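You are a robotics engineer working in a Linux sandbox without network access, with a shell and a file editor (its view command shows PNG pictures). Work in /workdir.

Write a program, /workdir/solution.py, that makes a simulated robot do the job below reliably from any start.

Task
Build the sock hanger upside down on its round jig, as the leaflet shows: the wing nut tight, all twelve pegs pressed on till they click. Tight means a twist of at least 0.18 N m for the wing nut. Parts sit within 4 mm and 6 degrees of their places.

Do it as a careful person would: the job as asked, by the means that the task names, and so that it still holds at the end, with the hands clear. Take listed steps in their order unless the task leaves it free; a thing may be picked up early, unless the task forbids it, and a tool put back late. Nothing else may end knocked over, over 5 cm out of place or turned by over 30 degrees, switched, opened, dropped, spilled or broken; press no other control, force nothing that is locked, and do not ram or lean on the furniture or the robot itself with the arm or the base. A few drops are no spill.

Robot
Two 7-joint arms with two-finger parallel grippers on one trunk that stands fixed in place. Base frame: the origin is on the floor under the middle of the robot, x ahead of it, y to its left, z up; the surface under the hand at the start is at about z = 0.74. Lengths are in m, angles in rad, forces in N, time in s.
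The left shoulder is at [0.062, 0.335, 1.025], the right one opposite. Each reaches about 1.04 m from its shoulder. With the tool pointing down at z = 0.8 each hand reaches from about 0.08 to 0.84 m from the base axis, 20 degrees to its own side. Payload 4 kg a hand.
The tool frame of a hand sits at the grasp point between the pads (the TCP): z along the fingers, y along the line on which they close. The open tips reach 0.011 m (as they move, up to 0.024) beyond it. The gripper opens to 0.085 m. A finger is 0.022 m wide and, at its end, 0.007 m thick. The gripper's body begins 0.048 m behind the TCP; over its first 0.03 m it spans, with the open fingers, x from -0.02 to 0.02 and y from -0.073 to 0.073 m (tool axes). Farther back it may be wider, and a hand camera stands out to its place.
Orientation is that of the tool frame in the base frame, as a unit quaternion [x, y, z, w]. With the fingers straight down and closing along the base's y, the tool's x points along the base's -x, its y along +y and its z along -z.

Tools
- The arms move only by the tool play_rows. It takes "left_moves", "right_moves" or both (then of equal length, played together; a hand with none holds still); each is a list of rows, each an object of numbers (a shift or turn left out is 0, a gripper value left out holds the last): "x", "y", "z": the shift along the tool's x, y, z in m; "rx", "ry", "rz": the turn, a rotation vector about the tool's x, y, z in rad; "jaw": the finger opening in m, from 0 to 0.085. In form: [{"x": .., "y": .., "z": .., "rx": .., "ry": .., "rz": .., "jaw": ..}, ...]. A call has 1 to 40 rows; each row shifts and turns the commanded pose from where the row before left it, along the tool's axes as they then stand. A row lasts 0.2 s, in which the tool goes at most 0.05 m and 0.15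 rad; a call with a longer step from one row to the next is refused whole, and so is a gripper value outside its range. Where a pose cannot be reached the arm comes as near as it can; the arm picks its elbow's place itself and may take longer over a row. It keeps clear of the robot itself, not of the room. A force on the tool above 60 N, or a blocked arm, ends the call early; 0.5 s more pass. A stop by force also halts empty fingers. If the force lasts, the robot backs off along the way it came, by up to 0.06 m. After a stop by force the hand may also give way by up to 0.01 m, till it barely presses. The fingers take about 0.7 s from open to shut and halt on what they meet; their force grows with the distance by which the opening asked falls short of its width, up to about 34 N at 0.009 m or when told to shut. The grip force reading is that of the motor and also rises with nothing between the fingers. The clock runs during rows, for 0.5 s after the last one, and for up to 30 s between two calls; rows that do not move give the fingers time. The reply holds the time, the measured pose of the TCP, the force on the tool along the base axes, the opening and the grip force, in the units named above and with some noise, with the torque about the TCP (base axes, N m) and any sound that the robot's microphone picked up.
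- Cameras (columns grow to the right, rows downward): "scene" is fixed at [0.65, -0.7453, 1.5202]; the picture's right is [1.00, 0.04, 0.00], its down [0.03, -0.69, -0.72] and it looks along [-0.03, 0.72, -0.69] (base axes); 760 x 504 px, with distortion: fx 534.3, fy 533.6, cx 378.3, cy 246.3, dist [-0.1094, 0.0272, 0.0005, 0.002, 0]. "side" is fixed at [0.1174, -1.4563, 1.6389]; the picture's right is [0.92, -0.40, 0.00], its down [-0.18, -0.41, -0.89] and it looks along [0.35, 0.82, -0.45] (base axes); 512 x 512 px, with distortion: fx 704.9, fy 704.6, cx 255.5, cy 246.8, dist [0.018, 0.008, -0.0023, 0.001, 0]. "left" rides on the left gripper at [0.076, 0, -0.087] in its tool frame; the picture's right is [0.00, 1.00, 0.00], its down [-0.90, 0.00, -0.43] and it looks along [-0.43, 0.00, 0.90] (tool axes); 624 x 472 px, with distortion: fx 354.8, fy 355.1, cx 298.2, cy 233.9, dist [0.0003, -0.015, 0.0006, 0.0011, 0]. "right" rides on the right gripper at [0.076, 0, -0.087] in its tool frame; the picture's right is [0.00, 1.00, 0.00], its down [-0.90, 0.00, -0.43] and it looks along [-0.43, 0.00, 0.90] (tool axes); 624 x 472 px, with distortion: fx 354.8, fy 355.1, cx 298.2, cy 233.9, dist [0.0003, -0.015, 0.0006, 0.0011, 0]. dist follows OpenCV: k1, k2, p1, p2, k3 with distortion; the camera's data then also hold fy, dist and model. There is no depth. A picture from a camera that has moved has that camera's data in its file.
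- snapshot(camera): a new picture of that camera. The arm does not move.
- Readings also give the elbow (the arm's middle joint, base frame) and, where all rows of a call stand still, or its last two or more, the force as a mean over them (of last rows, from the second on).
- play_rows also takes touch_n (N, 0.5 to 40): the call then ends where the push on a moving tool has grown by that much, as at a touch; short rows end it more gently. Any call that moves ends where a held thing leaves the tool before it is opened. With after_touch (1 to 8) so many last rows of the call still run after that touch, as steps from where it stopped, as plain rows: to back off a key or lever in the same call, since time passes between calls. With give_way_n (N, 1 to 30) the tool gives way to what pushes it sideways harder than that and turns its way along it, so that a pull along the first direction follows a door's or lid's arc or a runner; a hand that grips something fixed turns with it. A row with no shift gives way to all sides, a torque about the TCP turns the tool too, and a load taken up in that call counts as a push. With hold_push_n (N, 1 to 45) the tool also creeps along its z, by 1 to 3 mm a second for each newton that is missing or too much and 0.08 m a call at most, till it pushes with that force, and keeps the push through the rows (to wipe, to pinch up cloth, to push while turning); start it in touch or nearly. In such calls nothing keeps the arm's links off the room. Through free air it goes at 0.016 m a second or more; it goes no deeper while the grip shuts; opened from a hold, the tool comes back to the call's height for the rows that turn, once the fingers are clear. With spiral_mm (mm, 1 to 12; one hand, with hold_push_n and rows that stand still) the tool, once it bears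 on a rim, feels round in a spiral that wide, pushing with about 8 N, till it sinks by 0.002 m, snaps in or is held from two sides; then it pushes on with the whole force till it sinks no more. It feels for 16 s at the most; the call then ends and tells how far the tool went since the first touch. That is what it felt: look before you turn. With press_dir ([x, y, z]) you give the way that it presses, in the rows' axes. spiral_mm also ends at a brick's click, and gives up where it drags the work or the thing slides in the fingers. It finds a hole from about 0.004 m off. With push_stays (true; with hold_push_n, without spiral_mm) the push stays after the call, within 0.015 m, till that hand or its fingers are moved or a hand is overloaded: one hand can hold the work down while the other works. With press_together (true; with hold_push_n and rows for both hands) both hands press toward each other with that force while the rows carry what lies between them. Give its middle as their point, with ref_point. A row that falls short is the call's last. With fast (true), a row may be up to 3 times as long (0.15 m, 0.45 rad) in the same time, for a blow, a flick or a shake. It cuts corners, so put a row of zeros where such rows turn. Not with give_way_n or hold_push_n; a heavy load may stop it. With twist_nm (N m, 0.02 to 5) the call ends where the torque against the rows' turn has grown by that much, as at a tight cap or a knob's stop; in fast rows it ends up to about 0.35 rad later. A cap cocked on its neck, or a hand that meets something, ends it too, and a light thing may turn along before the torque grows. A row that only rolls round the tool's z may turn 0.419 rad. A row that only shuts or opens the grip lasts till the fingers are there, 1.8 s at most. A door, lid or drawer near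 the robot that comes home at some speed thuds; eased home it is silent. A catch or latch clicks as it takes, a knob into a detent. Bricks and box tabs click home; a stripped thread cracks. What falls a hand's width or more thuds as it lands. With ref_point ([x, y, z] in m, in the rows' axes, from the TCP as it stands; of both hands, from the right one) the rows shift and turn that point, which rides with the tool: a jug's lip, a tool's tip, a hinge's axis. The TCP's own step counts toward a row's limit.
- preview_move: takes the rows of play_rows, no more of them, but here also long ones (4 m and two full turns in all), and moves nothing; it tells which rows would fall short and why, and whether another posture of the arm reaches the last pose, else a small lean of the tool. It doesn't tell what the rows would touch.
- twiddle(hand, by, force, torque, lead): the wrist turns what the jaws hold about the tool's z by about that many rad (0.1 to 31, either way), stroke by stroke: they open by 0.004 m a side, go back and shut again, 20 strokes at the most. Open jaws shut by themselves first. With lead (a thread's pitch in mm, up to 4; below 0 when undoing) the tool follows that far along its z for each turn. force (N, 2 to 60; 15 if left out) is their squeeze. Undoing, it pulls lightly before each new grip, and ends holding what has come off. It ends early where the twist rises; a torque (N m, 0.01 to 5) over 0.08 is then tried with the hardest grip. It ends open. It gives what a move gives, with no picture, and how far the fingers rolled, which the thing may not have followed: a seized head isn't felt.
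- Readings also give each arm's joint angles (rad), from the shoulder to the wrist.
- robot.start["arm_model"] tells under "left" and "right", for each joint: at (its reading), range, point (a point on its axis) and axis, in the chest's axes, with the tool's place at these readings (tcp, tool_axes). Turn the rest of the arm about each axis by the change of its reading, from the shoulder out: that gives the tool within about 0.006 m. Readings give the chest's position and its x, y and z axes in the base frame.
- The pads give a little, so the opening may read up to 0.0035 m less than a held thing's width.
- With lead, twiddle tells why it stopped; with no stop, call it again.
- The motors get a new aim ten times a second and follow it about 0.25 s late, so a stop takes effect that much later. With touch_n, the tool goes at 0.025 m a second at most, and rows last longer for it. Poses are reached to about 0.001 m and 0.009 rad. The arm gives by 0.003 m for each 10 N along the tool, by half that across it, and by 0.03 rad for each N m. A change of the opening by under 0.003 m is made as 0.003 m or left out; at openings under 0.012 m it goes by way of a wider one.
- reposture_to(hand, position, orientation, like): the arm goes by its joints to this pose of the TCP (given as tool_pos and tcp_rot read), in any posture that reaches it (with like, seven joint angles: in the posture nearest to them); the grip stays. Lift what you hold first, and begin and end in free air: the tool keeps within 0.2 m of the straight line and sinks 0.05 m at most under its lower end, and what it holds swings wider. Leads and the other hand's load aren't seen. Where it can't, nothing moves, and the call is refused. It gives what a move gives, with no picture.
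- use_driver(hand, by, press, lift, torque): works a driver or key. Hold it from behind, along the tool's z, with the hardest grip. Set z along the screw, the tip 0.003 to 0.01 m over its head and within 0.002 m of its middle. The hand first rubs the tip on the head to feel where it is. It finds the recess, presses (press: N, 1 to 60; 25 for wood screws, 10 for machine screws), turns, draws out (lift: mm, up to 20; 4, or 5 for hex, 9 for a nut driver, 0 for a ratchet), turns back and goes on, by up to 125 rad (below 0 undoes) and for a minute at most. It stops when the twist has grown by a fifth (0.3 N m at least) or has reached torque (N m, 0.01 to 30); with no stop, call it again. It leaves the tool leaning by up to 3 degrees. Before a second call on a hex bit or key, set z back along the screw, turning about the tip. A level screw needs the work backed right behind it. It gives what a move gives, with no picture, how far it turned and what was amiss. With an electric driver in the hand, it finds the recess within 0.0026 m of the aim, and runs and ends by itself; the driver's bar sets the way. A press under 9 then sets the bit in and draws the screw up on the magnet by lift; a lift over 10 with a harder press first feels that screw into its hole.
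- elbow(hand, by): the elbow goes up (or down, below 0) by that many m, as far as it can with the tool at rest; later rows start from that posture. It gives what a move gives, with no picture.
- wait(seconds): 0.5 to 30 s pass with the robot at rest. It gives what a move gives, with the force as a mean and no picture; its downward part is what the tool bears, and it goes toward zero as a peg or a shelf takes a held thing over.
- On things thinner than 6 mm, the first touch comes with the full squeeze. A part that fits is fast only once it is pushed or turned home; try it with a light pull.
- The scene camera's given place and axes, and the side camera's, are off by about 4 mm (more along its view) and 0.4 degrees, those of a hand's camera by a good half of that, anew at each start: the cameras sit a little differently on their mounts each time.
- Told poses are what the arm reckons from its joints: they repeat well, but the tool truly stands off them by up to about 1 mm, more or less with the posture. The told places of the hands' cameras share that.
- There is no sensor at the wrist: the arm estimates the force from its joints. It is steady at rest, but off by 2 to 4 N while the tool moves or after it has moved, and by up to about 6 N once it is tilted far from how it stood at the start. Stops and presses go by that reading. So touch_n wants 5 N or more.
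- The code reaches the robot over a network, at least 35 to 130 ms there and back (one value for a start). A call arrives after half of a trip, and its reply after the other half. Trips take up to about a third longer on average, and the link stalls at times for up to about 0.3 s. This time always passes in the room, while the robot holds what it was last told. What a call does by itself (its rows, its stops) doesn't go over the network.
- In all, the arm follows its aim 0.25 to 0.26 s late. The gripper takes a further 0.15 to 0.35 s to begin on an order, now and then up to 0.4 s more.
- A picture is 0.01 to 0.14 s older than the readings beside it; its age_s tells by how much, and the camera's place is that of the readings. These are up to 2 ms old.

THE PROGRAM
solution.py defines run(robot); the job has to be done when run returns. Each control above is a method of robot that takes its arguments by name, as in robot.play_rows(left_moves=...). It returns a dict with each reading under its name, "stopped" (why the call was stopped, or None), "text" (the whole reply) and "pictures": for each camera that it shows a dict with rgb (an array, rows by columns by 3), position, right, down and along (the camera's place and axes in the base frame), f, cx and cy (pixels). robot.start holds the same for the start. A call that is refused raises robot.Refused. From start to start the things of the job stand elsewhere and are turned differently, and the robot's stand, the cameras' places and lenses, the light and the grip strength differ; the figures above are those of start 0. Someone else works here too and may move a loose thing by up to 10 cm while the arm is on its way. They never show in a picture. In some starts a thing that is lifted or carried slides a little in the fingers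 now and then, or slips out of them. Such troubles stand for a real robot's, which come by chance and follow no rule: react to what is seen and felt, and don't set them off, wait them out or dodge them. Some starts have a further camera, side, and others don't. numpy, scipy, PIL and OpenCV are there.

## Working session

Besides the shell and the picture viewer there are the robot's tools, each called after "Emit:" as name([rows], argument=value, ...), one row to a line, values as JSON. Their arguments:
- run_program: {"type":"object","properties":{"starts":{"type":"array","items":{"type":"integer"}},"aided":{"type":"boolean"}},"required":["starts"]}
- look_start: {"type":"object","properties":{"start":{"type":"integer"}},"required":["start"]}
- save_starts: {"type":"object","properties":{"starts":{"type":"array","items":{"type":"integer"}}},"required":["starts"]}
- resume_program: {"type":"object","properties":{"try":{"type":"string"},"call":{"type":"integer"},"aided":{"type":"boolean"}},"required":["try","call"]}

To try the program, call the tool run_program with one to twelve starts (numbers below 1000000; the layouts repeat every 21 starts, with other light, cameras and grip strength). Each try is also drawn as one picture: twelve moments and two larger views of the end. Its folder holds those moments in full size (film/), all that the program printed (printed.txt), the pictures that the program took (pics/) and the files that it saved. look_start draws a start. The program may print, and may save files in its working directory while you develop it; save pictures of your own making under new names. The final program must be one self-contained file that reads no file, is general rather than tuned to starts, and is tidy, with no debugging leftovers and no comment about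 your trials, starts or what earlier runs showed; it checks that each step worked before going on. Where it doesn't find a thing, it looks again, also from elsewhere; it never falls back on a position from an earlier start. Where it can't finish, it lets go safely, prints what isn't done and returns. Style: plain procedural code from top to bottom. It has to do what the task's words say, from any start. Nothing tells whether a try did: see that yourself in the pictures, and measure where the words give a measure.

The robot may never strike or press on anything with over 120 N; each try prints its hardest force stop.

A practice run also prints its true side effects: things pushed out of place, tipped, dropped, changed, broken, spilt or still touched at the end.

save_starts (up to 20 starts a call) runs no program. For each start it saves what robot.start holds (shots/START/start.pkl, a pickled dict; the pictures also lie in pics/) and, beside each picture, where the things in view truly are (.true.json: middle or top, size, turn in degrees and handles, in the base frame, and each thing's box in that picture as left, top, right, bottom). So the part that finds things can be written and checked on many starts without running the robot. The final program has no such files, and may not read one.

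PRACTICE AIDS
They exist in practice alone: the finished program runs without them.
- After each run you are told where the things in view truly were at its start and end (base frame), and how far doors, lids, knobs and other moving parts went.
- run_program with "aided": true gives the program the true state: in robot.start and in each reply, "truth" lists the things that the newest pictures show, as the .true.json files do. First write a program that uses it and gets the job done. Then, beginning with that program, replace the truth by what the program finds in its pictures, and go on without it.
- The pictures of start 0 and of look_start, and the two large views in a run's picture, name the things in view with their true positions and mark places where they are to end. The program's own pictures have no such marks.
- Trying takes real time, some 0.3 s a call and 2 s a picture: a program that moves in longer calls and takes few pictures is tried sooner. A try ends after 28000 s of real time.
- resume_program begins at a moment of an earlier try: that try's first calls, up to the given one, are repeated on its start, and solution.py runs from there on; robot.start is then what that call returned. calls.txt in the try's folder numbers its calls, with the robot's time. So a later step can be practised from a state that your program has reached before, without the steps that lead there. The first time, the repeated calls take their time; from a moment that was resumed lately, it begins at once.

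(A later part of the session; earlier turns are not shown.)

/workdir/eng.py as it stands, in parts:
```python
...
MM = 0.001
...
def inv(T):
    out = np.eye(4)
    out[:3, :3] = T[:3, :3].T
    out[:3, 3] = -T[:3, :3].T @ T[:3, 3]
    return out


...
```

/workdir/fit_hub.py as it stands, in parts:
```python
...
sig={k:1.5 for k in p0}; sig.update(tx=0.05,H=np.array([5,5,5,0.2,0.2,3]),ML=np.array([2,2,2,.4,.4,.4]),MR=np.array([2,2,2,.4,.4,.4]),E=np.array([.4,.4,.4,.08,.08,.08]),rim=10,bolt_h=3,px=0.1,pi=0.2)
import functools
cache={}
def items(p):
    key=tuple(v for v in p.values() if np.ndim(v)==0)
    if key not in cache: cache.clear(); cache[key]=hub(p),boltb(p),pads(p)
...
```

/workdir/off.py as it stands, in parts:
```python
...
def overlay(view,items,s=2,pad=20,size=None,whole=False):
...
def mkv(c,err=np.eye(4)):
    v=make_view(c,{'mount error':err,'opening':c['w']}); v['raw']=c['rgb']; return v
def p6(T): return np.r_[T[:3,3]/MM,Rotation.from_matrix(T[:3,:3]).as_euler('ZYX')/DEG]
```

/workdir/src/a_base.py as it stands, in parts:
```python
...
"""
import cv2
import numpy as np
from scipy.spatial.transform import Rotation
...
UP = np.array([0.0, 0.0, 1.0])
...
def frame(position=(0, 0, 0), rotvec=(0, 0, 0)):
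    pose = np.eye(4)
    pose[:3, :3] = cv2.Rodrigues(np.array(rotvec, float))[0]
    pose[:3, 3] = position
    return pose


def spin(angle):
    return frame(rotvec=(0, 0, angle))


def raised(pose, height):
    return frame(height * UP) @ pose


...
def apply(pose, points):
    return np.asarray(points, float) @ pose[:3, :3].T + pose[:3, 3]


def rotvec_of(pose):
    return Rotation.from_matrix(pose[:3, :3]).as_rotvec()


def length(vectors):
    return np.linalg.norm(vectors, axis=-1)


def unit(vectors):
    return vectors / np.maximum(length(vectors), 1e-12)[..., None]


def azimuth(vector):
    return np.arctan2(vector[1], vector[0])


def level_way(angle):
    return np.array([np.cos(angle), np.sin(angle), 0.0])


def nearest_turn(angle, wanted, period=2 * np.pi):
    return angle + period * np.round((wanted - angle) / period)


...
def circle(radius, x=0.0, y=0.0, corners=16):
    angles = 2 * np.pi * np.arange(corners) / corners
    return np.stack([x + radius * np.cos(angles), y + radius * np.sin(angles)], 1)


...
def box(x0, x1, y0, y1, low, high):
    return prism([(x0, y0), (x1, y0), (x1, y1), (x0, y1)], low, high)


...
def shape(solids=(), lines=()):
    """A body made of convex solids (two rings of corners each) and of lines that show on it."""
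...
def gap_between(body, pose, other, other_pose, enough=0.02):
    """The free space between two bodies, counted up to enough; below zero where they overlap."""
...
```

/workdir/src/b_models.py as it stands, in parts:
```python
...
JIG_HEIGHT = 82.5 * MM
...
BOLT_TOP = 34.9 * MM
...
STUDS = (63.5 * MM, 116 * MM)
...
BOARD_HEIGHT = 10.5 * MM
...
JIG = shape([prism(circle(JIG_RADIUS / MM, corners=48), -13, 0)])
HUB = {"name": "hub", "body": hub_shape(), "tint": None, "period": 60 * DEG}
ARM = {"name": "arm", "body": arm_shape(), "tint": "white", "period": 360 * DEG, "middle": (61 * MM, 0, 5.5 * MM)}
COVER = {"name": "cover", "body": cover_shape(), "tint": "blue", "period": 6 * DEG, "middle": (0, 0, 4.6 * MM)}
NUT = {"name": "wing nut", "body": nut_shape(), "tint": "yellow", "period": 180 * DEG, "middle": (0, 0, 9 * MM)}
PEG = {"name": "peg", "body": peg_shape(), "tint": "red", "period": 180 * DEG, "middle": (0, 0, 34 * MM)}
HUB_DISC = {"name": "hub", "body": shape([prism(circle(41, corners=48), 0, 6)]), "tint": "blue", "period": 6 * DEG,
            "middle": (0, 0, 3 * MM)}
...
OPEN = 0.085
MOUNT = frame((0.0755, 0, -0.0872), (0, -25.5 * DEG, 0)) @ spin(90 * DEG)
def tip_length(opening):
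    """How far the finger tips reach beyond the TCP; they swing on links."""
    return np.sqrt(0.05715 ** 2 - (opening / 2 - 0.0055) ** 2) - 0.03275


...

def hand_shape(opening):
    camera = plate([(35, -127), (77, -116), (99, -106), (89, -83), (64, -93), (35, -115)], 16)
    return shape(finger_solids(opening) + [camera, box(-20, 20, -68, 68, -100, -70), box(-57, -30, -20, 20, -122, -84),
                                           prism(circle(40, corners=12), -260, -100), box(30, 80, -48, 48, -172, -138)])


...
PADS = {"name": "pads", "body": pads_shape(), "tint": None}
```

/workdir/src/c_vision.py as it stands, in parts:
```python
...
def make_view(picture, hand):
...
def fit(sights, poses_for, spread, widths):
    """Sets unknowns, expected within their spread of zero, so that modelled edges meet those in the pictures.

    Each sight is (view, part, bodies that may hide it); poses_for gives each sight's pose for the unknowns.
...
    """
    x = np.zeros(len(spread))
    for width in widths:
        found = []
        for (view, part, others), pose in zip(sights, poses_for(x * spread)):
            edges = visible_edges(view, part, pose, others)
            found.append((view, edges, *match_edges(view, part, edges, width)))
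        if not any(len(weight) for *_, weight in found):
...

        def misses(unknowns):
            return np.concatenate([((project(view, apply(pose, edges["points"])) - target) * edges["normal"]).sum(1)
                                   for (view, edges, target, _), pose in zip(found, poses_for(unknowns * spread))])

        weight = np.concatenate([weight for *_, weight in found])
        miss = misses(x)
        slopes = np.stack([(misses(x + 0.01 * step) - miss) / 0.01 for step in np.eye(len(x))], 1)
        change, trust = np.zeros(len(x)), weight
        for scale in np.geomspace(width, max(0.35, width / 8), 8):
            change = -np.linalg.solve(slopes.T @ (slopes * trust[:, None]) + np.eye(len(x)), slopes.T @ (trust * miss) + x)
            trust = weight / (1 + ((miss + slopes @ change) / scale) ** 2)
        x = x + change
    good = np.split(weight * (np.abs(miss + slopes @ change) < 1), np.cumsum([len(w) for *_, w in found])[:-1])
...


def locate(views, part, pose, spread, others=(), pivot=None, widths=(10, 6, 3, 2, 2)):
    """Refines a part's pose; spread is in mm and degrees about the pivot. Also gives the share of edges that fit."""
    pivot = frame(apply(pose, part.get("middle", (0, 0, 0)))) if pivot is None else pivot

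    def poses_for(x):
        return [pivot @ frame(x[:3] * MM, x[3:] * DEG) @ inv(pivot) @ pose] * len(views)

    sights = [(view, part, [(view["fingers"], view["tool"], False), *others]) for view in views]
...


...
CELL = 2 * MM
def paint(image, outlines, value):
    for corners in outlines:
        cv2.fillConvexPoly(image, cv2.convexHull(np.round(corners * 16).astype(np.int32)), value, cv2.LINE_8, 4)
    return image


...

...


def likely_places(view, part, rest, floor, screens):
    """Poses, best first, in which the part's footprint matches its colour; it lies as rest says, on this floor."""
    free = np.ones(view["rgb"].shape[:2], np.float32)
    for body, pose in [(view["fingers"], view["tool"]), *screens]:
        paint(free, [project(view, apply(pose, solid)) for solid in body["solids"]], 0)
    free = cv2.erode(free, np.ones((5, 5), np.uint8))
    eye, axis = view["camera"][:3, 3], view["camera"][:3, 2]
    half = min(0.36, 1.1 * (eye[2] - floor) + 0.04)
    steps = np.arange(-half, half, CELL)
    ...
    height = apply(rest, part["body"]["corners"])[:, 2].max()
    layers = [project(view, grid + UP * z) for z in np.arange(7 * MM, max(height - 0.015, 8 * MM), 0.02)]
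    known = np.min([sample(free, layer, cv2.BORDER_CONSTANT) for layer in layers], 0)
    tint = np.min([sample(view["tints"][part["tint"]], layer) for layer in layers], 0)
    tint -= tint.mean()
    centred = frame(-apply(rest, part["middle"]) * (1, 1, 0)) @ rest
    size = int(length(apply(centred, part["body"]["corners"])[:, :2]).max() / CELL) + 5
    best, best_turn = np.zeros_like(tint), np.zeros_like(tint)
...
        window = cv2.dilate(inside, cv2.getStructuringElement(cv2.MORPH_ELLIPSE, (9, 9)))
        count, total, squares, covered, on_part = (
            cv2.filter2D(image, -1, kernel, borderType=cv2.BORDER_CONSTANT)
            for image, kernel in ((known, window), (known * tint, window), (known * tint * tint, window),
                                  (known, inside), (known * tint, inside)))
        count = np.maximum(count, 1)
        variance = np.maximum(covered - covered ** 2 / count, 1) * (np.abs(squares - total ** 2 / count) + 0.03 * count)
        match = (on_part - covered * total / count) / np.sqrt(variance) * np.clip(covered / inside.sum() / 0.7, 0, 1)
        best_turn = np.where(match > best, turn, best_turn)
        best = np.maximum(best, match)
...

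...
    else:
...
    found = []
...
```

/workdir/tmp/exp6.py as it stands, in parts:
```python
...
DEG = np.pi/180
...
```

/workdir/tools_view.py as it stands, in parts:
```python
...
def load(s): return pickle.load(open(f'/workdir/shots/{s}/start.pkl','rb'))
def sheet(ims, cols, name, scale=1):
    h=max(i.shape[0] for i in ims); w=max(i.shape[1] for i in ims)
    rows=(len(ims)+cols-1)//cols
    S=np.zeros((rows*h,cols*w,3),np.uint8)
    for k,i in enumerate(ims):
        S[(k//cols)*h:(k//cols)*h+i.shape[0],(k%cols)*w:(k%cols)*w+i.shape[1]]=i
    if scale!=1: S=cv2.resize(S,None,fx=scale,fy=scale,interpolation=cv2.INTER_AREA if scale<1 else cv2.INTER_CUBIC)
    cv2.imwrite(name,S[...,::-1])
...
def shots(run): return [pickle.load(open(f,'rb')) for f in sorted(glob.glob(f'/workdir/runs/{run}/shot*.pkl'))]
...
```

View /workdir/tmp/b.png

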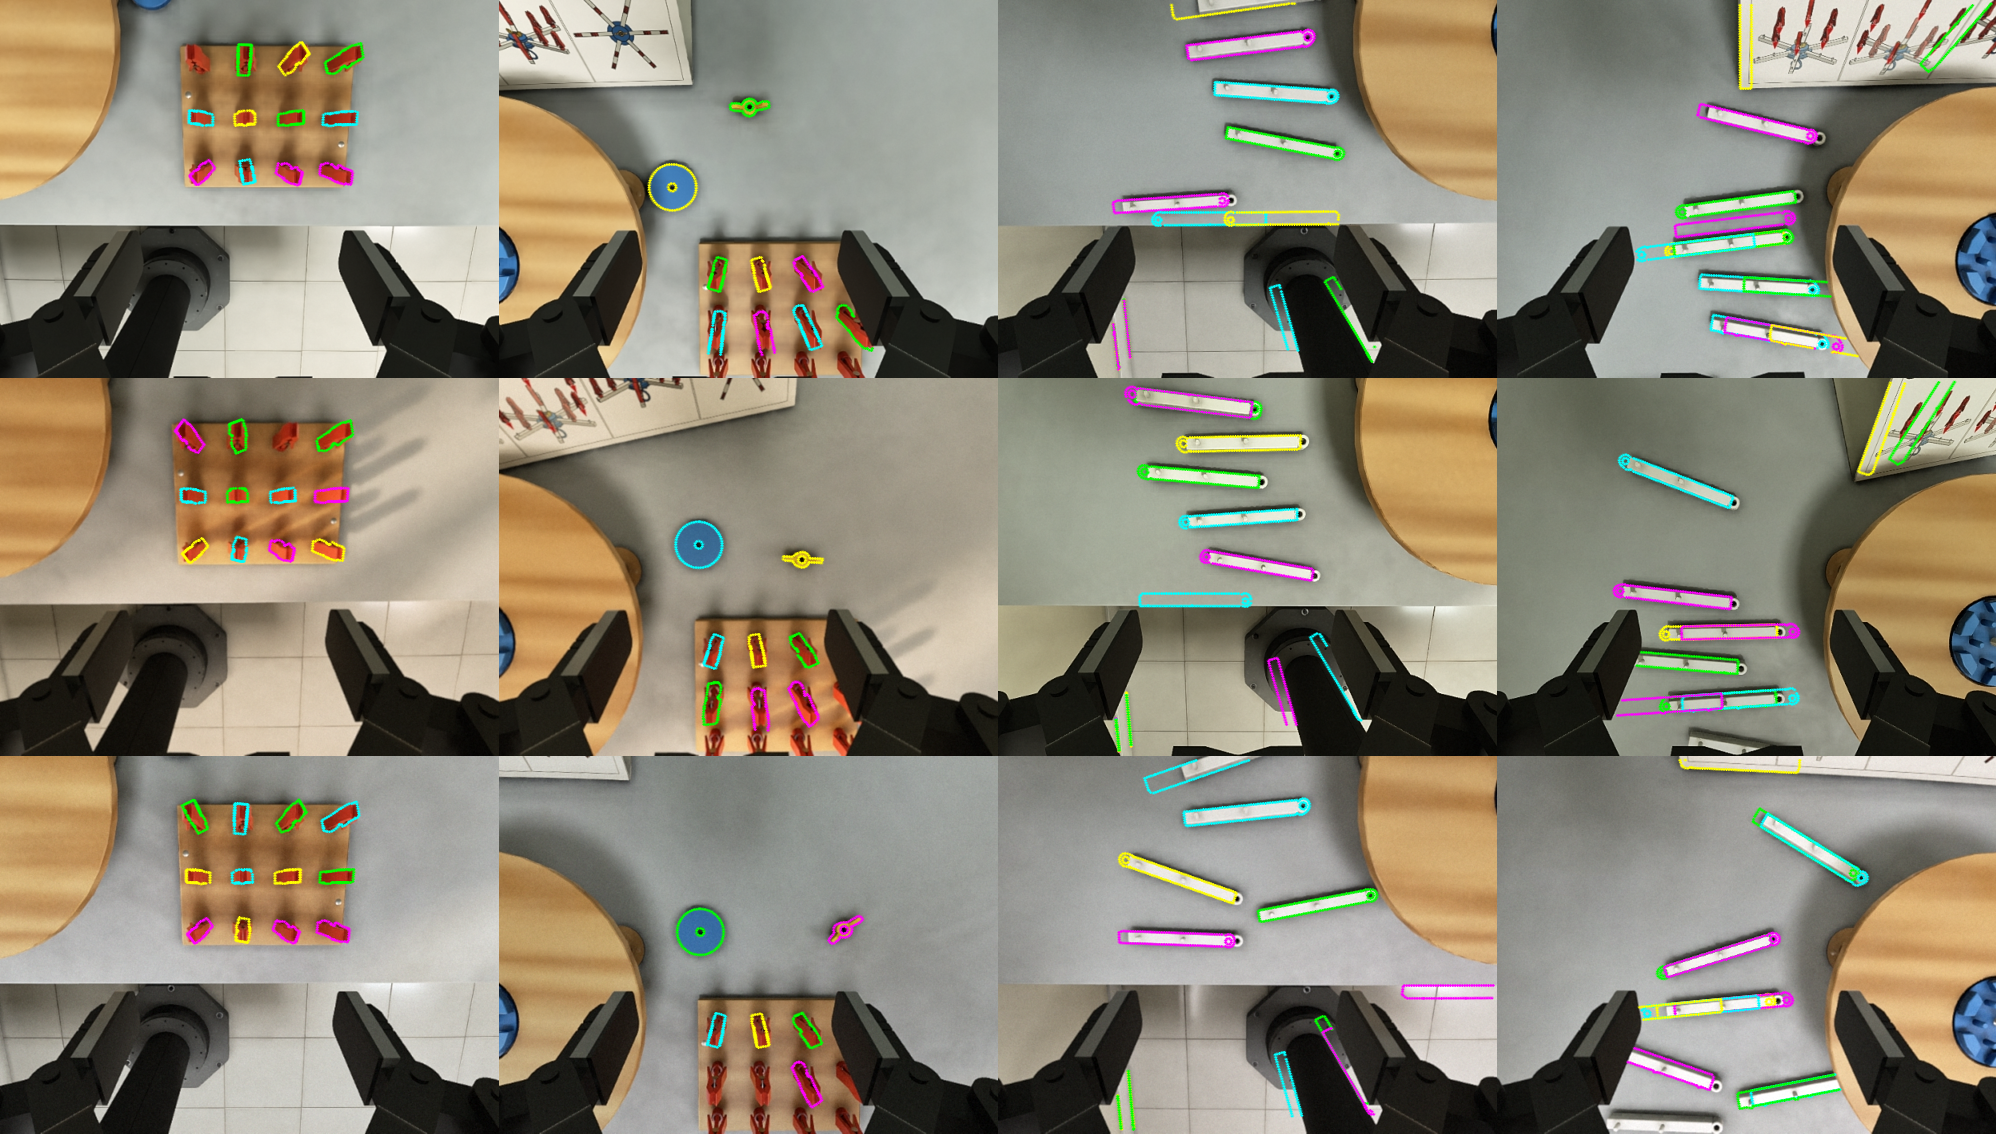

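```bash
cd /workdir/src; python - <<'E'
s=open('c_vision.py').read()
s=s.replace('''    Returns the unknowns and, for each sight, the number of edge points that fit and the number in view.
''','''    Returns the unknowns and, for each sight, the share of its edges that fit, taken in the worst direction.
''')
s=s.replace("return x * spread, np.zeros((len(sights), 2))","return x * spread, np.zeros(len(sights))")
s=s.replace('''    return x * spread, np.array([(points.sum(), len(points)) for points in good])
''','''    ways = circle(1, corners=24)[:12]
    facing = [(edges["normal"] @ ways.T) ** 2 for _, edges, _, _ in found]
    return x * spread, np.array([(fits @ faces / (faces.sum(0) + 1.5)).min() for fits, faces in zip(good, facing)])
''')
s=s.replace('''    x, counts = fit(sights, poses_for, np.array(spread, float), widths)
    return poses_for(x)[0], counts[:, 0].sum() / max(counts[:, 1].sum(), 25)
''','''    x, shares = fit(sights, poses_for, np.array(spread, float), widths)
    return poses_for(x)[0], shares.mean()
''')
s=s.replace('''    for turn in np.arange(0, min(part["period"], np.pi) - 1e-6, 6 * DEG if size > 25 else 15 * DEG):
        outlines = [apply(spin(turn) @ centred, solid)[:, :2] / CELL * 4 + 4 * size + 1.5 for solid in part["body"]["solids"]]
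        inside = paint(np.zeros((8 * size + 4,) * 2, np.float32), outlines, 1)
        inside = cv2.resize(inside, None, fx=0.25, fy=0.25, interpolation=cv2.INTER_AREA)
        window = cv2.dilate(inside, cv2.getStructuringElement(cv2.MORPH_ELLIPSE, (9, 9)))
''','''    period = part["period"] if rest[2, 2] > 0.9 else 2 * np.pi
    for turn in np.arange(0, period - 1e-6, 5 * DEG if size > 25 else 15 * DEG):
        inside = footprint(part["body"], spin(turn) @ centred, size)
        window = cv2.dilate(inside, cv2.getStructuringElement(cv2.MORPH_ELLIPSE, (9, 9)))
''')
s=s.replace('''def likely_places(''','''def footprint(body, pose, size):
    """The body seen from straight above, less its hole, on a grid of 2 * size + 1 cells a side."""
    def cells(points):
        return (apply(pose, points)[:, :2] / CELL + size) * 4 + 1.5

    image = paint(np.zeros((8 * size + 4,) * 2, np.float32), [cells(solid) for solid in body["solids"]], 1)
    if len(body["marks"]) and abs(pose[2, 2]) > 0.9:
        paint(image, [cells(body["corners"][body["marks"][:, 0]])], 0)
    return cv2.resize(image, None, fx=0.25, fy=0.25, interpolation=cv2.INTER_AREA)


def likely_places(''')
s+='''

def search(view, part, rest, floor, screens):
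    """The parts of this kind that the view shows lying as rest says on this floor: (pose, share of edges that fit)."""
    middle, others = frame(part["middle"]), [(body, pose, False) for body, pose in screens]
    if part is ARM:
        tries = [frame((slide, 0, 0)) for slide in (-7 * MM, 0, 7 * MM)]
        tries += [inv(rest) @ frame(rest[:3, 3]) @ spin(np.pi) @ frame(rotvec=rotvec_of(rest)) @ slid for slid in tries][:0]
    elif part is PEG and rest[2, 2] > 0.9:
        tries = [spin(turn * DEG) for turn in range(0, 180, 30)]
    else:
        tries = [np.eye(4)]
    found = []
    for place in likely_places(view, part, rest, floor, screens)[:20]:
        fits = [locate([view], part, place @ middle @ change @ inv(middle), (3, 3, 2, 0.3, 0.3, 10), others,
                       widths=(5, 3, 2, 2)) for change in tries]
        found.append(max(fits, key=lambda result: result[1]))
    return found
'''
s=s.replace('''        tries += [inv(rest) @ frame(rest[:3, 3]) @ spin(np.pi) @ frame(rotvec=rotvec_of(rest)) @ slid for slid in tries][:0]
''','')
open('c_vision.py','w').write(s)
E
cat > /workdir/tmp/t2.py <<'E'
exec(open('/workdir/off.py').read())
cal=pickle.load(open('/workdir/tmp/cal6.pkl','rb'))
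ims=[]
for s in (10,13,17,16,3,14):
    C=shots(f'006_start{s}')
    for k in (0,1,5,6):
        err,H=cal[s,k//5*5]; v=mkv(C[k],err); it=[]; t=time.time(); txt=''
        for part,floor in ([(ARM,.74)] if k>4 else [(PEG,.7505),(COVER,.74),(NUT,.74)]):
            txt+=' | '+part['name']+' '
            for pose,q in search(v,part,np.eye(4),floor,[(JIG,H)]):
                m=frame(part['middle'])
                if q>0.3: txt+='%s%.2f '%(np.round(p6(pose@m)[[0,1,3]]).astype(int) if part is not PEG else '(%d)'%(p6(pose)[3]%180), q)
                if q>0.55: it.append((part,pose,[(JIG,H,False)]))
        print(s,k,txt,round(time.time()-t,1))
        if s in(13,17,14): ims.append(overlay(v,it,s=0.8,whole=True))
sheet(ims,4,'/workdir/tmp/b.png')
E
cd /workdir; python tmp/t2.py
```

```text
10 0  | peg (89)0.83 (88)0.77 (89)0.85 (86)0.75 (91)0.68 (89)0.62 (87)0.73 (90)0.66 (87)0.82 (88)0.54 (89)0.61 (85)0.59  | cover  | wing nut [ 731 -199  108]0.71  1.1
10 1  | peg (88)0.89 (93)0.78 (88)0.83 (87)0.73 (90)0.70 (88)0.75  | cover [ 849 -107    3]0.83  | wing nut [ 730 -200  109]0.77  0.8
10 5  | arm [325  89  31]0.40 [639 307  94]0.87 [687 314  87]0.80 [585 262  81]0.88 [687 315 -93]0.50 [513 281  97]0.55  1.5
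10 6  | arm [813 202  88]0.89 [685 316 -92]0.62 [638 309 -86]0.44 [584 262  81]0.70 [753 338 -88]0.35 [753 328  92]0.90 [596 334 -99]0.36  1.4
13 0  | peg (88)0.91 (87)0.87 (89)0.87 (86)0.80 (92)0.67 (89)0.80 (90)0.69 (86)0.67 (92)0.83 (88)0.85 (95)0.55 (92)0.80  | cover  | wing nut  1.0
13 1  | peg (85)0.82 (90)0.90 (89)0.88 (89)0.80 (90)0.76 (89)0.76 (92)0.83  | cover [ 753 -164   -2]0.91  | wing nut [ 844 -254   93]0.77  0.9
13 5  | arm [689 241  96]0.94 [639 212  86]0.91 [582 201  79]0.89 [512 325  93]0.81  1.5
13 6  | arm [822 202  76]0.92 [581 201  79]0.83 [638 212  86]0.86 [733 230 -83]0.51 [687 241  96]0.79 [638 214 -94]0.54 [687 243 -84]0.46 [936 225 180]0.49 [947  12 149]0.35 [679 316 -84]0.46  1.6
17 0  | peg (88)0.85 (89)0.88 (93)0.67 (85)0.63 (87)0.72 (90)0.65 (92)0.60 (88)0.67 (94)0.44 (85)0.72 (87)0.77 (93)0.71  | cover  | wing nut  1.1
17 1  | peg (88)0.89 (89)0.81 (87)0.62 (89)0.64 (88)0.70 (171)0.41  | cover [ 777 -200   -3]0.96  | wing nut [ 760 -318   86]0.73  0.8
17 5  | arm [716 302  84]0.88 [716 305 -96]0.31 [377 119  31]0.55 [534 226  80]0.66 [675 248  91]0.89 [675 249 -89]0.44 [ 536  237 -100]0.40 [638 293  85]0.92 [593 248  94]0.88 [592 250 -86]0.35  1.6
17 6  | arm [848 298  69]0.90 [638 306 -95]0.51 [637 293  85]0.69 [715 301  84]0.81 [591 248  94]0.78 [674 248  91]0.85 [675 249 -89]0.45 [673 324 -88]0.33 [928  64 160]0.51 [587 323 -86]0.47 [935  14 147]0.46  1.5
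16 0  | peg (91)0.87 (88)0.88 (87)0.89 (87)0.85 (92)0.82 (102)0.68 (87)0.66 (90)0.84 (90)0.62 (91)0.79 (88)0.83 (85)0.89  | cover  | wing nut  1.2
16 1  | peg (75)0.79 (89)0.78 (90)0.85 (85)0.81 (91)0.87 (8)0.37 (91)0.85  | cover [ 820 -205   -2]0.96  | wing nut [ 891 -210   81]0.90  1.0
16 5  | arm [358 108  31]0.37 [682 275  98]0.90 [625 241  81]0.91 [680 286 -82]0.34 [534 286 -98]0.55 [534 285  82]0.83 [580 284  93]0.89 [297 413   2]0.45  1.7
16 6  | arm [861 239 121]0.91 [730 203  85]0.90 [680 286 -82]0.55 [576 284  96]0.37 [578 286 -87]0.47 [623 241  81]0.81 [575 360 -87]0.33 [635 313 -99]0.42 [613 173  81]0.36  1.8
3 0  | peg (87)0.72 (89)0.86 (93)0.88 (94)0.49 (92)0.65 (91)0.77 (85)0.57 (96)0.45 (88)0.79 (86)0.63 (90)0.80 (84)0.77  | cover [ 737 -179    1]0.84  | wing nut  1.2
3 1  | peg (90)0.83 (88)0.73 (94)0.77 (84)0.71 (84)0.65 (99)0.35 (169)0.32  | cover [ 737 -178   -2]0.91  | wing nut [ 833 -336  109]0.75  1.0
3 5  | arm [672 317  84]0.85 [618 307  89]0.90 [672 319 -96]0.52 [515 310  90]0.76 [569 304  83]0.92 [571 314 -97]0.38  1.8
3 6  | arm [834 269 105]0.88 [746 283  70]0.90 [ 747  285 -110]0.53 [617 319 -91]0.37 [672 330 -97]0.52 [569 306 -97]0.44 [563 304  83]0.53  1.7
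14 0  | peg (89)0.89 (88)0.89 (87)0.86 (91)0.65 (87)0.77 (88)0.58 (91)0.77 (90)0.63 (90)0.77 (95)0.54 (90)0.78 (92)0.85  | cover  | wing nut  1.2
14 1  | peg (87)0.88 (88)0.85 (88)0.79 (88)0.81 (89)0.79  | cover [ 767 -198    1]0.96  | wing nut [ 769 -363  130]0.79  1.0
14 5  | arm [681 252  96]0.92 [ 386  126 -149]0.31 [606 320  71]0.92 [579 169 101]0.90 [538 323  88]0.68 [740 255 107]0.84  1.8
14 6  | arm [860 148  59]0.92 [ 611  333 -109]0.57 [606 321  71]0.68 [962 238 -92]0.34 [582 153 101]0.42 [579 169 101]0.65 [680 252  96]0.81 [737 265 -73]0.43 [673 326 -84]0.36  1.9
```

```bash
cd /workdir/src
cat > d_motion.py <<'E'


# ---------------------------------------------------------------- moving a hand

DOWNWARD = np.diag([-1.0, 1.0, -1.0, 1.0])
WRIST = (0, 0, -0.3095)
EASY_REACH, FULL_REACH = 0.715, 0.7315


class Stuck(Exception):
    """The job cannot go on."""


def hand_pose(position, yaw, pitch=0.0):
    """Fingers down, the camera looking along yaw; a positive pitch leans the wrist to the camera's side."""
    return frame(position, (0, 0, yaw)) @ frame(rotvec=(0, -pitch, 0)) @ DOWNWARD


def split(pose):
    """A tool pose as six numbers that blend well: position, lean about x and y, and yaw."""
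    lean = unit(np.cross(UP, -pose[:3, 2])) * np.arccos(np.clip(-pose[2, 2], -1, 1))
    return np.r_[pose[:3, 3], lean[:2], azimuth((frame(rotvec=-lean) @ pose @ DOWNWARD)[:3, 0])]


def join(numbers):
    return frame(numbers[:3], (*numbers[3:5], 0)) @ spin(numbers[5]) @ DOWNWARD


def blend(start, goal, turn=None, step=0.04):
    """Poses from start to goal, a row apart; turn is the change of yaw, the short way if left out."""
    first, last = split(start), split(goal)
    last[5] = nearest_turn(last[5], first[5] + (turn or 0))
    change = last - first
    count = int(max(length(change[:3]) / step, (length(change[3:5]) + abs(change[5])) / 0.14)) + 1
    return [join(first + change * k / count) for k in range(1, count + 1)]


def stretch(hand, pose):
    return length(apply(pose, WRIST) - hand["shoulder"])


def bearing(hand, pose):
    return azimuth(apply(pose, WRIST) - hand["shoulder"])


def within_reach(hand, pose):
    """The pose, drawn level toward the shoulder as far as the arm needs."""
    out = apply(pose, WRIST) - hand["shoulder"]
    spare = np.sqrt(max(FULL_REACH ** 2 - out[2] ** 2, 0.04)) - length(out[:2])
    return frame(min(spare, 0) * level_way(azimuth(out))) @ pose


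def take_readings(job, reply):
    for name in ("left", "right"):
        job[name].update(pose=frame(reply[name + "_tool_pos"], Rotation.from_quat(reply[name + "_tcp_rot"]).as_rotvec()),
                         opening=reply[name + "_opening"], roll=reply[name + "_joint angles"][6],
                         force=np.array(reply[name + "_force"]))
    return reply


def play(job, hand, rows, **options):
    for start in range(0, len(rows), 40):
        reply = take_readings(job, job["robot"].play_rows(**{hand["name"] + "_moves": rows[start:start + 40]}, **options))
        if reply["stopped"]:
            break
    return reply


def rows_through(start, poses, step=0.045):
    rows = []
    for goal in poses:
        for pose in blend(start, goal, step=step):
            change = inv(start) @ pose
            rows.append(dict(zip(("x", "y", "z", "rx", "ry", "rz"), np.r_[change[:3, 3], rotvec_of(change)].tolist())))
            start = pose
    return rows


def move(job, hand, *poses, jaw=None, step=0.045, **options):
    """Takes the tool through the poses and lets it come to rest."""
    rows = rows_through(hand["pose"], poses, step) + [{"x": 0.0}] * 2
    if jaw is not None:
        rows[0]["jaw"] = jaw
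    return play(job, hand, rows, **options)


def set_jaw(job, hand, opening):
    return play(job, hand, [{"jaw": opening}])


def carry_lift(job, pose, load):
    """How far the tool has to rise for the fingers and their load to pass over everything."""
    points = [(x, y, 0.025) for x in (-0.012, 0.012) for y in (-0.05, 0.05)]
    if load:
        points = np.r_[points, apply(inv(load["grasp"]), load["part"]["body"]["corners"])]
    return max(0.0, job["ceiling"] - apply(pose, points)[:, 2].min())


def travel(job, hand, goal, jaw=None):
    """Goes up, across and down to the goal, turning the way that the last joint's range allows."""
    start, load = hand["pose"], hand["load"]
    yaw = nearest_turn(split(start)[5], bearing(hand, start) + np.pi + hand["roll sense"] * hand["roll"])
    turn = nearest_turn(split(goal)[5], bearing(hand, goal) + np.pi) - yaw
    start, end = (raised(pose, carry_lift(job, pose, load)) for pose in (start, goal))
    across = [within_reach(hand, raised(pose, carry_lift(job, pose, load))) for pose in [start] + blend(start, end, turn)]
    return move(job, hand, *across, within_reach(hand, goal), jaw=jaw)


def park(job, hand):
    travel(job, hand, hand_pose(hand["shoulder"] * (1, 1.2, 1) + (0.36, 0, 0.03), np.pi), jaw=OPEN)


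def look(job, hand):
    view = make_view(job["robot"].snapshot(camera=hand["name"])["pictures"][hand["name"]], hand)
    hand["pose"] = view["tool"]
    return view


def look_from(job, hand, target, distance, swing=0.0, pitch=-22 * DEG):
    """A picture with the target in the part of the view that the fingers leave free."""
    pose = hand_pose(target, azimuth(hand["shoulder"] - target) + swing, pitch)
    travel(job, hand, pose @ frame(-MOUNT[:3, 3] - distance * np.array([-0.24, 0, 0.97])), jaw=OPEN)
    return look(job, hand)
E
cat > e_find.py <<'E'


# ---------------------------------------------------------------- finding things

ON_FLOOR = (3, 3, 1.5, 0.3, 0.3, 5)
GOOD_FIT = 0.55


def find_hub(job, hand):
    """Finds the hub, and from it and the open pads how this hand's camera really sits."""
    floor = job["table"] + JIG_HEIGHT
    guesses = [job["hub"][:2, 3]] * 2 if "hub" in job else []
    for x, y in guesses + [(0.68, 0), (0.62, 0.15), (0.62, -0.15), (0.78, 0), (0.55, 0)]:
        places = [job["hub"]] if guesses else likely_places(
            look_from(job, hand, np.array([x, y, floor]), 0.3), HUB_DISC, np.eye(4), floor, [])
        guesses = guesses[1:]
        if not places:
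            continue
        views = [look_from(job, hand, places[0][:3, 3], 0.17, swing * DEG) for swing in (-50, 50)]
        hub, share = max((locate(views[:1], HUB, places[0] @ spin(turn * DEG), (4, 4, 8, 0.2, 0.2, 6), widths=(20, 10, 5, 2))
                          for turn in range(0, 60, 12)), key=lambda result: result[1])

        def frames(x):
            return [frame(six[:3] * MM, six[3:] * DEG) for six in x.reshape(-1, 6)]

        def poses_for(x):
            shift, mount, *slack = frames(x)
            return ([view["tool"] @ inv(error @ mount) @ inv(view["tool"]) @ hub @ shift for view, error in zip(views, slack)]
                    + [view["tool"] @ inv(mount) for view in views])

        sights = [(view, HUB, [(view["fingers"], view["tool"], False)]) for view in views] + [(view, PADS, []) for view in views]
        spread = np.r_[3, 3, 3, 0.1, 0.1, 3, 2.5, 2.5, 2.5, 0.3, 0.3, 0.3, [0.3, 0.3, 0.3, 0.1, 0.1, 0.05] * 2]
        x, shares = fit(sights, poses_for, spread, (28, 18, 10, 5, 3, 2, 2))
        if shares.min() > GOOD_FIT:
            shift, hand["mount error"], *_ = frames(x)
            job["hub"] = hub @ shift
            job["table"] = job["hub"][2, 3] - JIG_HEIGHT
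            job["ceiling"] = job["hub"][2, 3] + BOLT_TOP + 0.008
            return
    raise Stuck("the hub was not found")


def built_bodies(job, besides=None):
    return [(thing["part"]["body"], job["hub"] @ thing["seat"]) for thing in job["built"] if thing is not besides]


def note_things(job, part, found):
    """Adds finds to the loose things; of two that overlap, the one that fits its picture better stays."""
    for pose, share in sorted(found, key=lambda result: -result[1]):
        middle = apply(pose, part["middle"])
        in_zone = middle[0] > 0.42 and length(middle[:2]) < 1.0
        if share < (0.4 if part is PEG else 0.6) or not in_zone:
            continue
        if any(gap_between(part["body"], pose, body, place) < -2 * MM for body, place in built_bodies(job)):
            continue
        rivals = [thing for thing in job["loose"] if thing["part"] is part
                  and gap_between(part["body"], pose, part["body"], thing["pose"]) < -MM]
        if all(share > thing["share"] for thing in rivals):
            job["loose"] = [thing for thing in job["loose"] if not any(thing is rival for rival in rivals)]
            job["loose"].append({"part": part, "pose": pose, "share": share})


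def survey(job, hand, parts, swing=0.0):
    """Looks the hand's side of the table over afresh for these kinds of part."""
    job["loose"] = [thing for thing in job["loose"] if not any(thing["part"] is part for part in parts)]
    side = np.sign(hand["shoulder"][1])
    for ahead, aside in ((-0.08, 0.28), (0.13, 0.26)):
        target = job["hub"][:3, 3] + (ahead, side * aside, -JIG_HEIGHT)
        view = look_from(job, hand, target, 0.34, swing, -16 * DEG if ahead < 0 else -24 * DEG)
        for part in parts:
            floor = job["table"] + BOARD_HEIGHT * (part is PEG)
            note_things(job, part, search(view, part, np.eye(4), floor, [(JIG, job["hub"])]))
    if not job["board"]:
        job["board"] = [(BOARD_PATCH, thing["pose"]) for thing in job["loose"] if thing["part"] is PEG]


def look_again(job, hand, thing):
    """Refines a loose thing's pose from where the hand stands. False, and it is forgotten, if it is not there."""
    others = [(JIG, job["hub"], False)]
    others += [(other["part"]["body"], other["pose"], other["part"] is thing["part"])
               for other in job["loose"] if other is not thing]
    thing["pose"], thing["share"] = locate([look(job, hand)], thing["part"], thing["pose"], ON_FLOOR, others)
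    if thing["share"] < 0.45:
        forget(job, thing)
    return thing["share"] >= 0.45


def forget(job, thing):
    job["loose"] = [other for other in job["loose"] if other is not thing]
E
cat > f_plan.py <<'E'


# ---------------------------------------------------------------- choosing grasps

STANDOFF = 0.05


def grasp_at(point, lowest, width, opening, yaw, pitch):
    """A way to hold a part: the pads meet it at this point and end at the height lowest (mm, in the part's frame)."""
    aside = 3.5 * np.clip(pitch / 15, -1, 1) * (point[2] - lowest < 8)
    depth = (point[2] - lowest - (8.5 - abs(aside)) * abs(np.sin(pitch * DEG))) / np.cos(pitch * DEG)
    contact = np.array([aside * MM, 0, tip_length(width) - depth * MM])
    return {"grasp": hand_pose(np.array(point) * MM, yaw * DEG, pitch * DEG) @ frame(-contact),
            "contact": contact, "width": width, "opening": opening}


def fitting_grasps(part):
    """The grasps by which a part can be put in its place, the best first."""
    if part is ARM:
        return [grasp_at((x, 0, 6), 2, 0.0128, opening, 0, pitch)
                for x, opening in ((48, 0.032), (48, 0.022), (84, 0.028)) for pitch in (-8, 5, 15, 20)]
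    if part is COVER:
        return [grasp_at((0, 0, 5), 1.5, 0.053, 0.072, yaw, pitch) for pitch in (-10, -20, -28) for yaw in range(0, 360, 15)]
    if part is NUT:
        return [grasp_at((0, 0, 10), 1.5, 0.0175, 0.036, yaw, 0) for yaw in (0, 180)]
    return [grasp_at((0, 0, 56), 43, 0.0114, 0.028, yaw, pitch) for pitch in (-15, -25, -32, -38) for yaw in (0, 180)]


def shifting_grasps(part):
    """Further grasps, which only serve to move a part to where it is easier to take."""
    if part is ARM:
        return [grasp_at((STUDS[0] / MM, 0, 17), 11.7, 0.0056, 0.022, yaw, pitch)
                for pitch in (-15, -22, -30, -36) for yaw in range(0, 360, 15)]
    if part is NUT:
        return [grasp_at((0, 0, 10), 1.5, 0.0175, 0.036, yaw, pitch) for pitch in (-15, -25, -35) for yaw in (0, 180)]
    return []


def is_clear(job, body, poses, besides, margin):
    """Whether the body keeps this far from all that is known, except one loose thing, in each of the poses."""
    things = [(JIG, job["hub"]), (HUB["body"], job["hub"])] + built_bodies(job) + job["board"]
    things += [(thing["part"]["body"], thing["pose"]) for thing in job["loose"] if thing is not besides]
    return all(gap_between(body, pose, other, place, margin) >= margin for pose in poses for other, place in things)


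def reaches(job, hand, tool, load, limit):
    return max(stretch(hand, tool), stretch(hand, raised(tool, carry_lift(job, tool, load)))) < limit


def way_out(job, hand, thing, pose, hold, limit):
    """The poses by which the hand lifts a thing that lies at this pose, or None if it cannot take it so."""
    part, tool = thing["part"], pose @ hold["grasp"]
    if not reaches(job, hand, tool, dict(hold, part=part), limit):
        return None
    ready = tool @ frame((0, 0, -STANDOFF))
    way_in = [tool] + blend(tool, ready, step=0.015) + blend(ready, raised(ready, carry_lift(job, ready, None)), step=0.02)
    if not is_clear(job, hand_shape(hold["opening"]), way_in, thing, 3 * MM):
        return None
    outward = unit((tool[:3, 3] - job["hub"][:3, 3]) * (1, 1, 0))
    for slide in (0, 0.02, 0.04, 0.07):
        low = [raised(tool, 3 * MM), frame(slide * outward) @ raised(tool, 3 * MM)]
        high = raised(low[1], carry_lift(job, low[1], dict(hold, part=part)))
        path = blend(*low, step=0.01) + blend(low[1], high, step=0.01)
        if (is_clear(job, part["body"], [step @ inv(hold["grasp"]) for step in path[2:]], thing, 2 * MM if slide else 3 * MM)
                and is_clear(job, hand_shape(hold["width"]), path[::2], thing, 2 * MM)):
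            return low + [within_reach(hand, high)]
    return None


def places_in_reach(job, hand, load, seats, limit):
    return [seat for seat in seats if reaches(job, hand, job["hub"] @ seat @ load["grasp"], load, limit)]


def plan_fitting(job, hand, thing, pose, seats, limit):
    """A grasp by which the thing, lying at this pose, can go straight to one of the seats."""
    part = thing["part"]
    for hold in fitting_grasps(part):
        if places_in_reach(job, hand, dict(hold, part=part), seats, limit) and way_out(job, hand, thing, pose, hold, limit):
            return hold
    return None


def free_spots(job, hand, thing, seats):
    """Poses on the table beside the jig, nearest first, from which the thing could go to one of the seats."""
    side, pose = np.sign(hand["shoulder"][1]), thing["pose"]
    part = thing["part"]
    middles = [job["hub"][:3, 3] + (x, side * y, -JIG_HEIGHT)
               for x in np.arange(-0.1, 0.11, 0.025) for y in np.arange(0.2, 0.37, 0.03)]
    for middle in sorted(middles, key=lambda point: length(point - pose[:3, 3])):
        for turn in (0, 30, -30, 60, -60) if part is not COVER else (0,):
            spot = frame(middle) @ spin(azimuth(pose[:3, 0]) + turn * DEG) @ frame(-np.array(part["middle"]) * (1, 1, 0))
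            if is_clear(job, part["body"], [spot], thing, 0.015) and any(
                    plan_fitting(job, hand, thing, spot, seats, limit) for limit in (EASY_REACH, FULL_REACH)[:1 + (part is NUT)]):
                yield spot


def plan_shift(job, hand, thing, seats):
    """A grasp and a free spot by which a thing that is badly placed can be moved."""
    holds = [hold for hold in fitting_grasps(thing["part"]) + shifting_grasps(thing["part"])
             if way_out(job, hand, thing, thing["pose"], hold, EASY_REACH)]
    for spot in free_spots(job, hand, thing, seats) if holds else ():
        for hold in holds:
            if way_out(job, hand, thing, spot, hold, EASY_REACH):
                return hold, spot
    return None, None
E
python - <<'E'
s=open('b_models.py').read()
s=s.replace('''HUB = {"name"''','''BOARD_PATCH = shape([box(-28, 28, -28, 28, -10.5, -4)])
HUB = {"name"''',1)
s=s.replace("def hand_shape(opening):","@functools.lru_cache(maxsize=None)\ndef hand_shape(opening):")
open('b_models.py','w').write(s)
s=open('a_base.py').read()
s=s.replace("import cv2\n","import functools\n\nimport cv2\n")
open('a_base.py','w').write(s)
E
cat > /workdir/tmp/t3.py <<'E'
exec(open('/workdir/off.py').read())
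def mkjob():
    job={'hub':frame((0.6853,-0.0004,0.8225),(0,0,30*DEG)),'table':0.74,'ceiling':0.8225+BOLT_TOP+0.008,'built':[],'loose':[],'board':[]}
    job['left']={'shoulder':np.array([0.06,0.33,1.025])}; job['right']={'shoulder':np.array([0.06,-0.33,1.025])}
    return job
def truth(s):
    out={}
    for f in glob.glob(f'/workdir/shots/{s}/**/*.true.json',recursive=True):
        d=json.load(open(f))
        for t in (d if isinstance(d,list) else d['things']): out[(t['name'],tuple(np.round(t['middle'],3)))]=t
    return list(out.values())
if __name__=='__main__':
    print(open(glob.glob('/workdir/shots/0/**/*scene.true.json',recursive=True)[0]).read()[:500])
E
cd /workdir; python tmp/t3.py
```

```text
{"time_s": 0.0, "things": [{"name": "hanger arm", "centre": [0.512, 0.276, 0.75], "size": [0.136, 0.014, 0.021], "yaw": 88.0, "tilt": 0, "foot_top_z": [0.74, 0.761], "box": [332, 164, 344, 202]}, {"name": "hanger arm", "centre": [0.567, 0.162, 0.75], "size": [0.136, 0.014, 0.021], "yaw": 110.0, "tilt": 0, "foot_top_z": [0.74, 0.761], "box": [347, 193, 357, 207]}, {"name": "hanger arm", "centre": [0.628, 0.293, 0.75], "size": [0.136, 0.014, 0.021], "yaw": 83.0, "tilt": 0, "foot_top_z": [0.74, 0.7
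```

```bash
cat > /workdir/tmp/t3.py <<'E'
exec(open('/workdir/off.py').read())
def mkjob():
    job={'hub':frame((0.6853,-0.0004,0.8225),(0,0,30*DEG)),'table':0.74,'ceiling':0.8225+BOLT_TOP+0.008,'built':[],'loose':[],'board':[]}
    job['left']={'shoulder':np.array([0.06,0.33,1.025])}; job['right']={'shoulder':np.array([0.06,-0.33,1.025])}
    return job
def truth(s,name):
    out={}
    for f in glob.glob(f'/workdir/shots/{s}/**/*.true.json',recursive=True):
        for t in json.load(open(f))['things']:
            if t['name']==name: out[tuple(t['centre'])]=frame(t['centre'][:2]+[0.74],(0,0,t['yaw']*DEG))
    return list(out.values())
def desc(h): 
    g=h['grasp']; return 'p%.0f/x%.0f/o%.0f'%(-np.arcsin(g[2,0])/DEG,apply(g,h['contact'])[0]/MM,h['opening']/MM)
if __name__=='__main__':
  for s in range(20):
    job=mkjob(); t0=time.time(); txt=''
    job['loose']=[{'part':ARM,'pose':p@frame((-0.061,0,0))} for p in truth(s,'hanger arm')]
    seats=[spin(k*60*DEG)@frame((PIN_RADIUS,0,0)) for k in range(6)]; hand=job['left']
    seats.sort(key=lambda seat:-length(apply(job['hub']@seat,(0.05,0,0))-hand['shoulder']))
    while job['loose']:
        things=sorted(job['loose'],key=lambda t:length(apply(t['pose'],ARM['middle'])-hand['shoulder']))
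        plan=next(((t,seat,h) for t in things for seat in seats for h in [plan_fitting(job,hand,t,t['pose'],[seat],0.724)] if h),None)
        if plan:
            t,seat,h=plan; forget(job,t); seats=[x for x in seats if x is not seat]; job['built'].append({'part':ARM,'seat':seat})
            txt+='%d:%s '%(p6(job['hub']@seat)[3]%360+.5,desc(h))
        else:
            plan=next(((t,h,spot) for t in things for h,spot in [plan_shift(job,hand,t,seats[:1])] if h),None)
            if not plan: txt+='FAIL %s'%[p6(t['pose'])[[0,1,3]] for t in things]; break
            t,h,spot=plan; txt+='[%s %s] '%(desc(h),p6(spot)[[0,1,3]].astype(int)); t['pose']=spot
    print(s,len(job['built']),txt,round(time.time()-t0,1))
E
cd /workdir; python tmp/t3.py
```

```text
0 6 330:p15/x48/o32 90:p-8/x48/o32 30:p15/x48/o32 210:p-8/x48/o32 [p-15/x64/o22 [680 231  26]] 270:p15/x48/o32 [p-22/x64/o22 [822 151 128]] 150:p-8/x84/o28  1.0
1 6 330:p15/x48/o32 90:p-8/x48/o32 30:p15/x48/o32 210:p-8/x48/o22 150:p-8/x48/o32 [p-15/x64/o22 [731 230  29]] 270:p15/x48/o32  0.8
2 6 330:p15/x48/o32 30:p15/x48/o32 90:p-8/x48/o32 270:p20/x84/o28 210:p-8/x48/o32 [p-15/x64/o22 [836 166 147]] 150:p-8/x84/o28  0.4
3 6 330:p15/x48/o32 30:p15/x48/o32 270:p15/x48/o32 90:p-8/x48/o32 210:p-8/x48/o32 [p-15/x64/o22 [828 156 135]] 150:p-8/x84/o28  0.5
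4 6 330:p15/x48/o32 30:p15/x48/o32 270:p15/x48/o32 90:p-8/x48/o32 210:p-8/x48/o32 [p-15/x64/o22 [826 184 131]] 150:p-8/x84/o28  0.6
5 6 330:p15/x48/o32 30:p15/x48/o32 90:p-8/x48/o32 270:p15/x48/o32 210:p-8/x48/o32 [p-22/x64/o22 [815 206 119]] 150:p-8/x84/o28  0.4
6 6 330:p15/x48/o32 30:p15/x48/o32 270:p15/x48/o32 90:p-8/x48/o32 210:p-8/x48/o32 [p-15/x64/o22 [822 150 126]] 150:p-8/x84/o28  0.6
7 6 330:p15/x48/o32 90:p-8/x48/o32 30:p15/x48/o32 210:p-8/x48/o32 150:p-8/x48/o32 [p-22/x64/o22 [735 223  36]] 270:p15/x48/o32  0.5
8 6 330:p15/x48/o32 30:p15/x48/o32 90:p-8/x48/o32 210:p-8/x48/o32 150:p-8/x48/o32 [p-22/x64/o22 [745 243  49]] 270:p15/x48/o32  0.3
9 6 330:p15/x48/o32 30:p20/x84/o28 270:p20/x84/o28 90:p-8/x48/o32 [p-22/x64/o22 [837 167 148]] 210:p-8/x84/o28 [p-30/x64/o22 [831 189 139]] 150:p-8/x84/o28  0.6
10 6 330:p15/x48/o32 30:p15/x48/o32 270:p15/x48/o32 90:p-8/x48/o32 210:p-8/x48/o32 [p-15/x64/o22 [837 167 148]] 150:p-8/x84/o28  0.5
11 6 330:p15/x48/o32 30:p20/x84/o28 90:p-8/x48/o32 270:p20/x84/o28 210:p-8/x48/o32 [p-22/x64/o22 [730 233  25]] 150:p5/x48/o32  0.5
12 6 330:p15/x48/o32 30:p15/x48/o32 90:p-8/x48/o32 210:p-8/x48/o32 270:p15/x48/o32 [p-22/x64/o22 [827 155 134]] 150:p-8/x84/o28  0.3
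13 6 330:p15/x48/o32 90:p-8/x48/o32 210:p-8/x48/o32 150:p-8/x48/o32 [p5/x48/o32 [686 222  37]] 30:p15/x48/o32 [p-15/x64/o22 [726 212  16]] 270:p15/x48/o32  1.3
14 6 330:p15/x48/o32 90:p-8/x48/o32 30:p15/x48/o32 210:p-8/x48/o32 150:p-8/x48/o32 [p-30/x64/o22 [731 230  29]] 270:p15/x48/o32  0.3
15 6 330:p15/x48/o32 30:p20/x84/o28 270:p20/x84/o28 90:p-8/x48/o32 210:p-8/x48/o22 [p-15/x64/o22 [791 147 121]] 150:p-8/x84/o28  0.8
16 6 330:p15/x48/o32 30:p15/x48/o32 90:p-8/x48/o32 270:p20/x84/o28 210:p-8/x48/o32 [p-22/x64/o22 [838 170 151]] 150:p-8/x84/o28  0.4
17 6 330:p15/x48/o32 30:p20/x84/o28 270:p15/x48/o22 90:p5/x84/o28 210:p-8/x48/o32 [p-22/x64/o22 [737 191  39]] 150:p15/x84/o28  0.5
18 6 330:p15/x48/o32 30:p15/x48/o22 270:p15/x48/o32 90:p-8/x48/o32 210:p-8/x48/o32 [p-15/x64/o22 [791 147 121]] 150:p-8/x84/o28  0.8
19 6 330:p20/x84/o28 30:p15/x48/o32 270:p15/x48/o32 90:p-8/x48/o22 210:p-8/x48/o32 [p-15/x64/o22 [831 189 139]] 150:p-8/x84/o28  0.5
```

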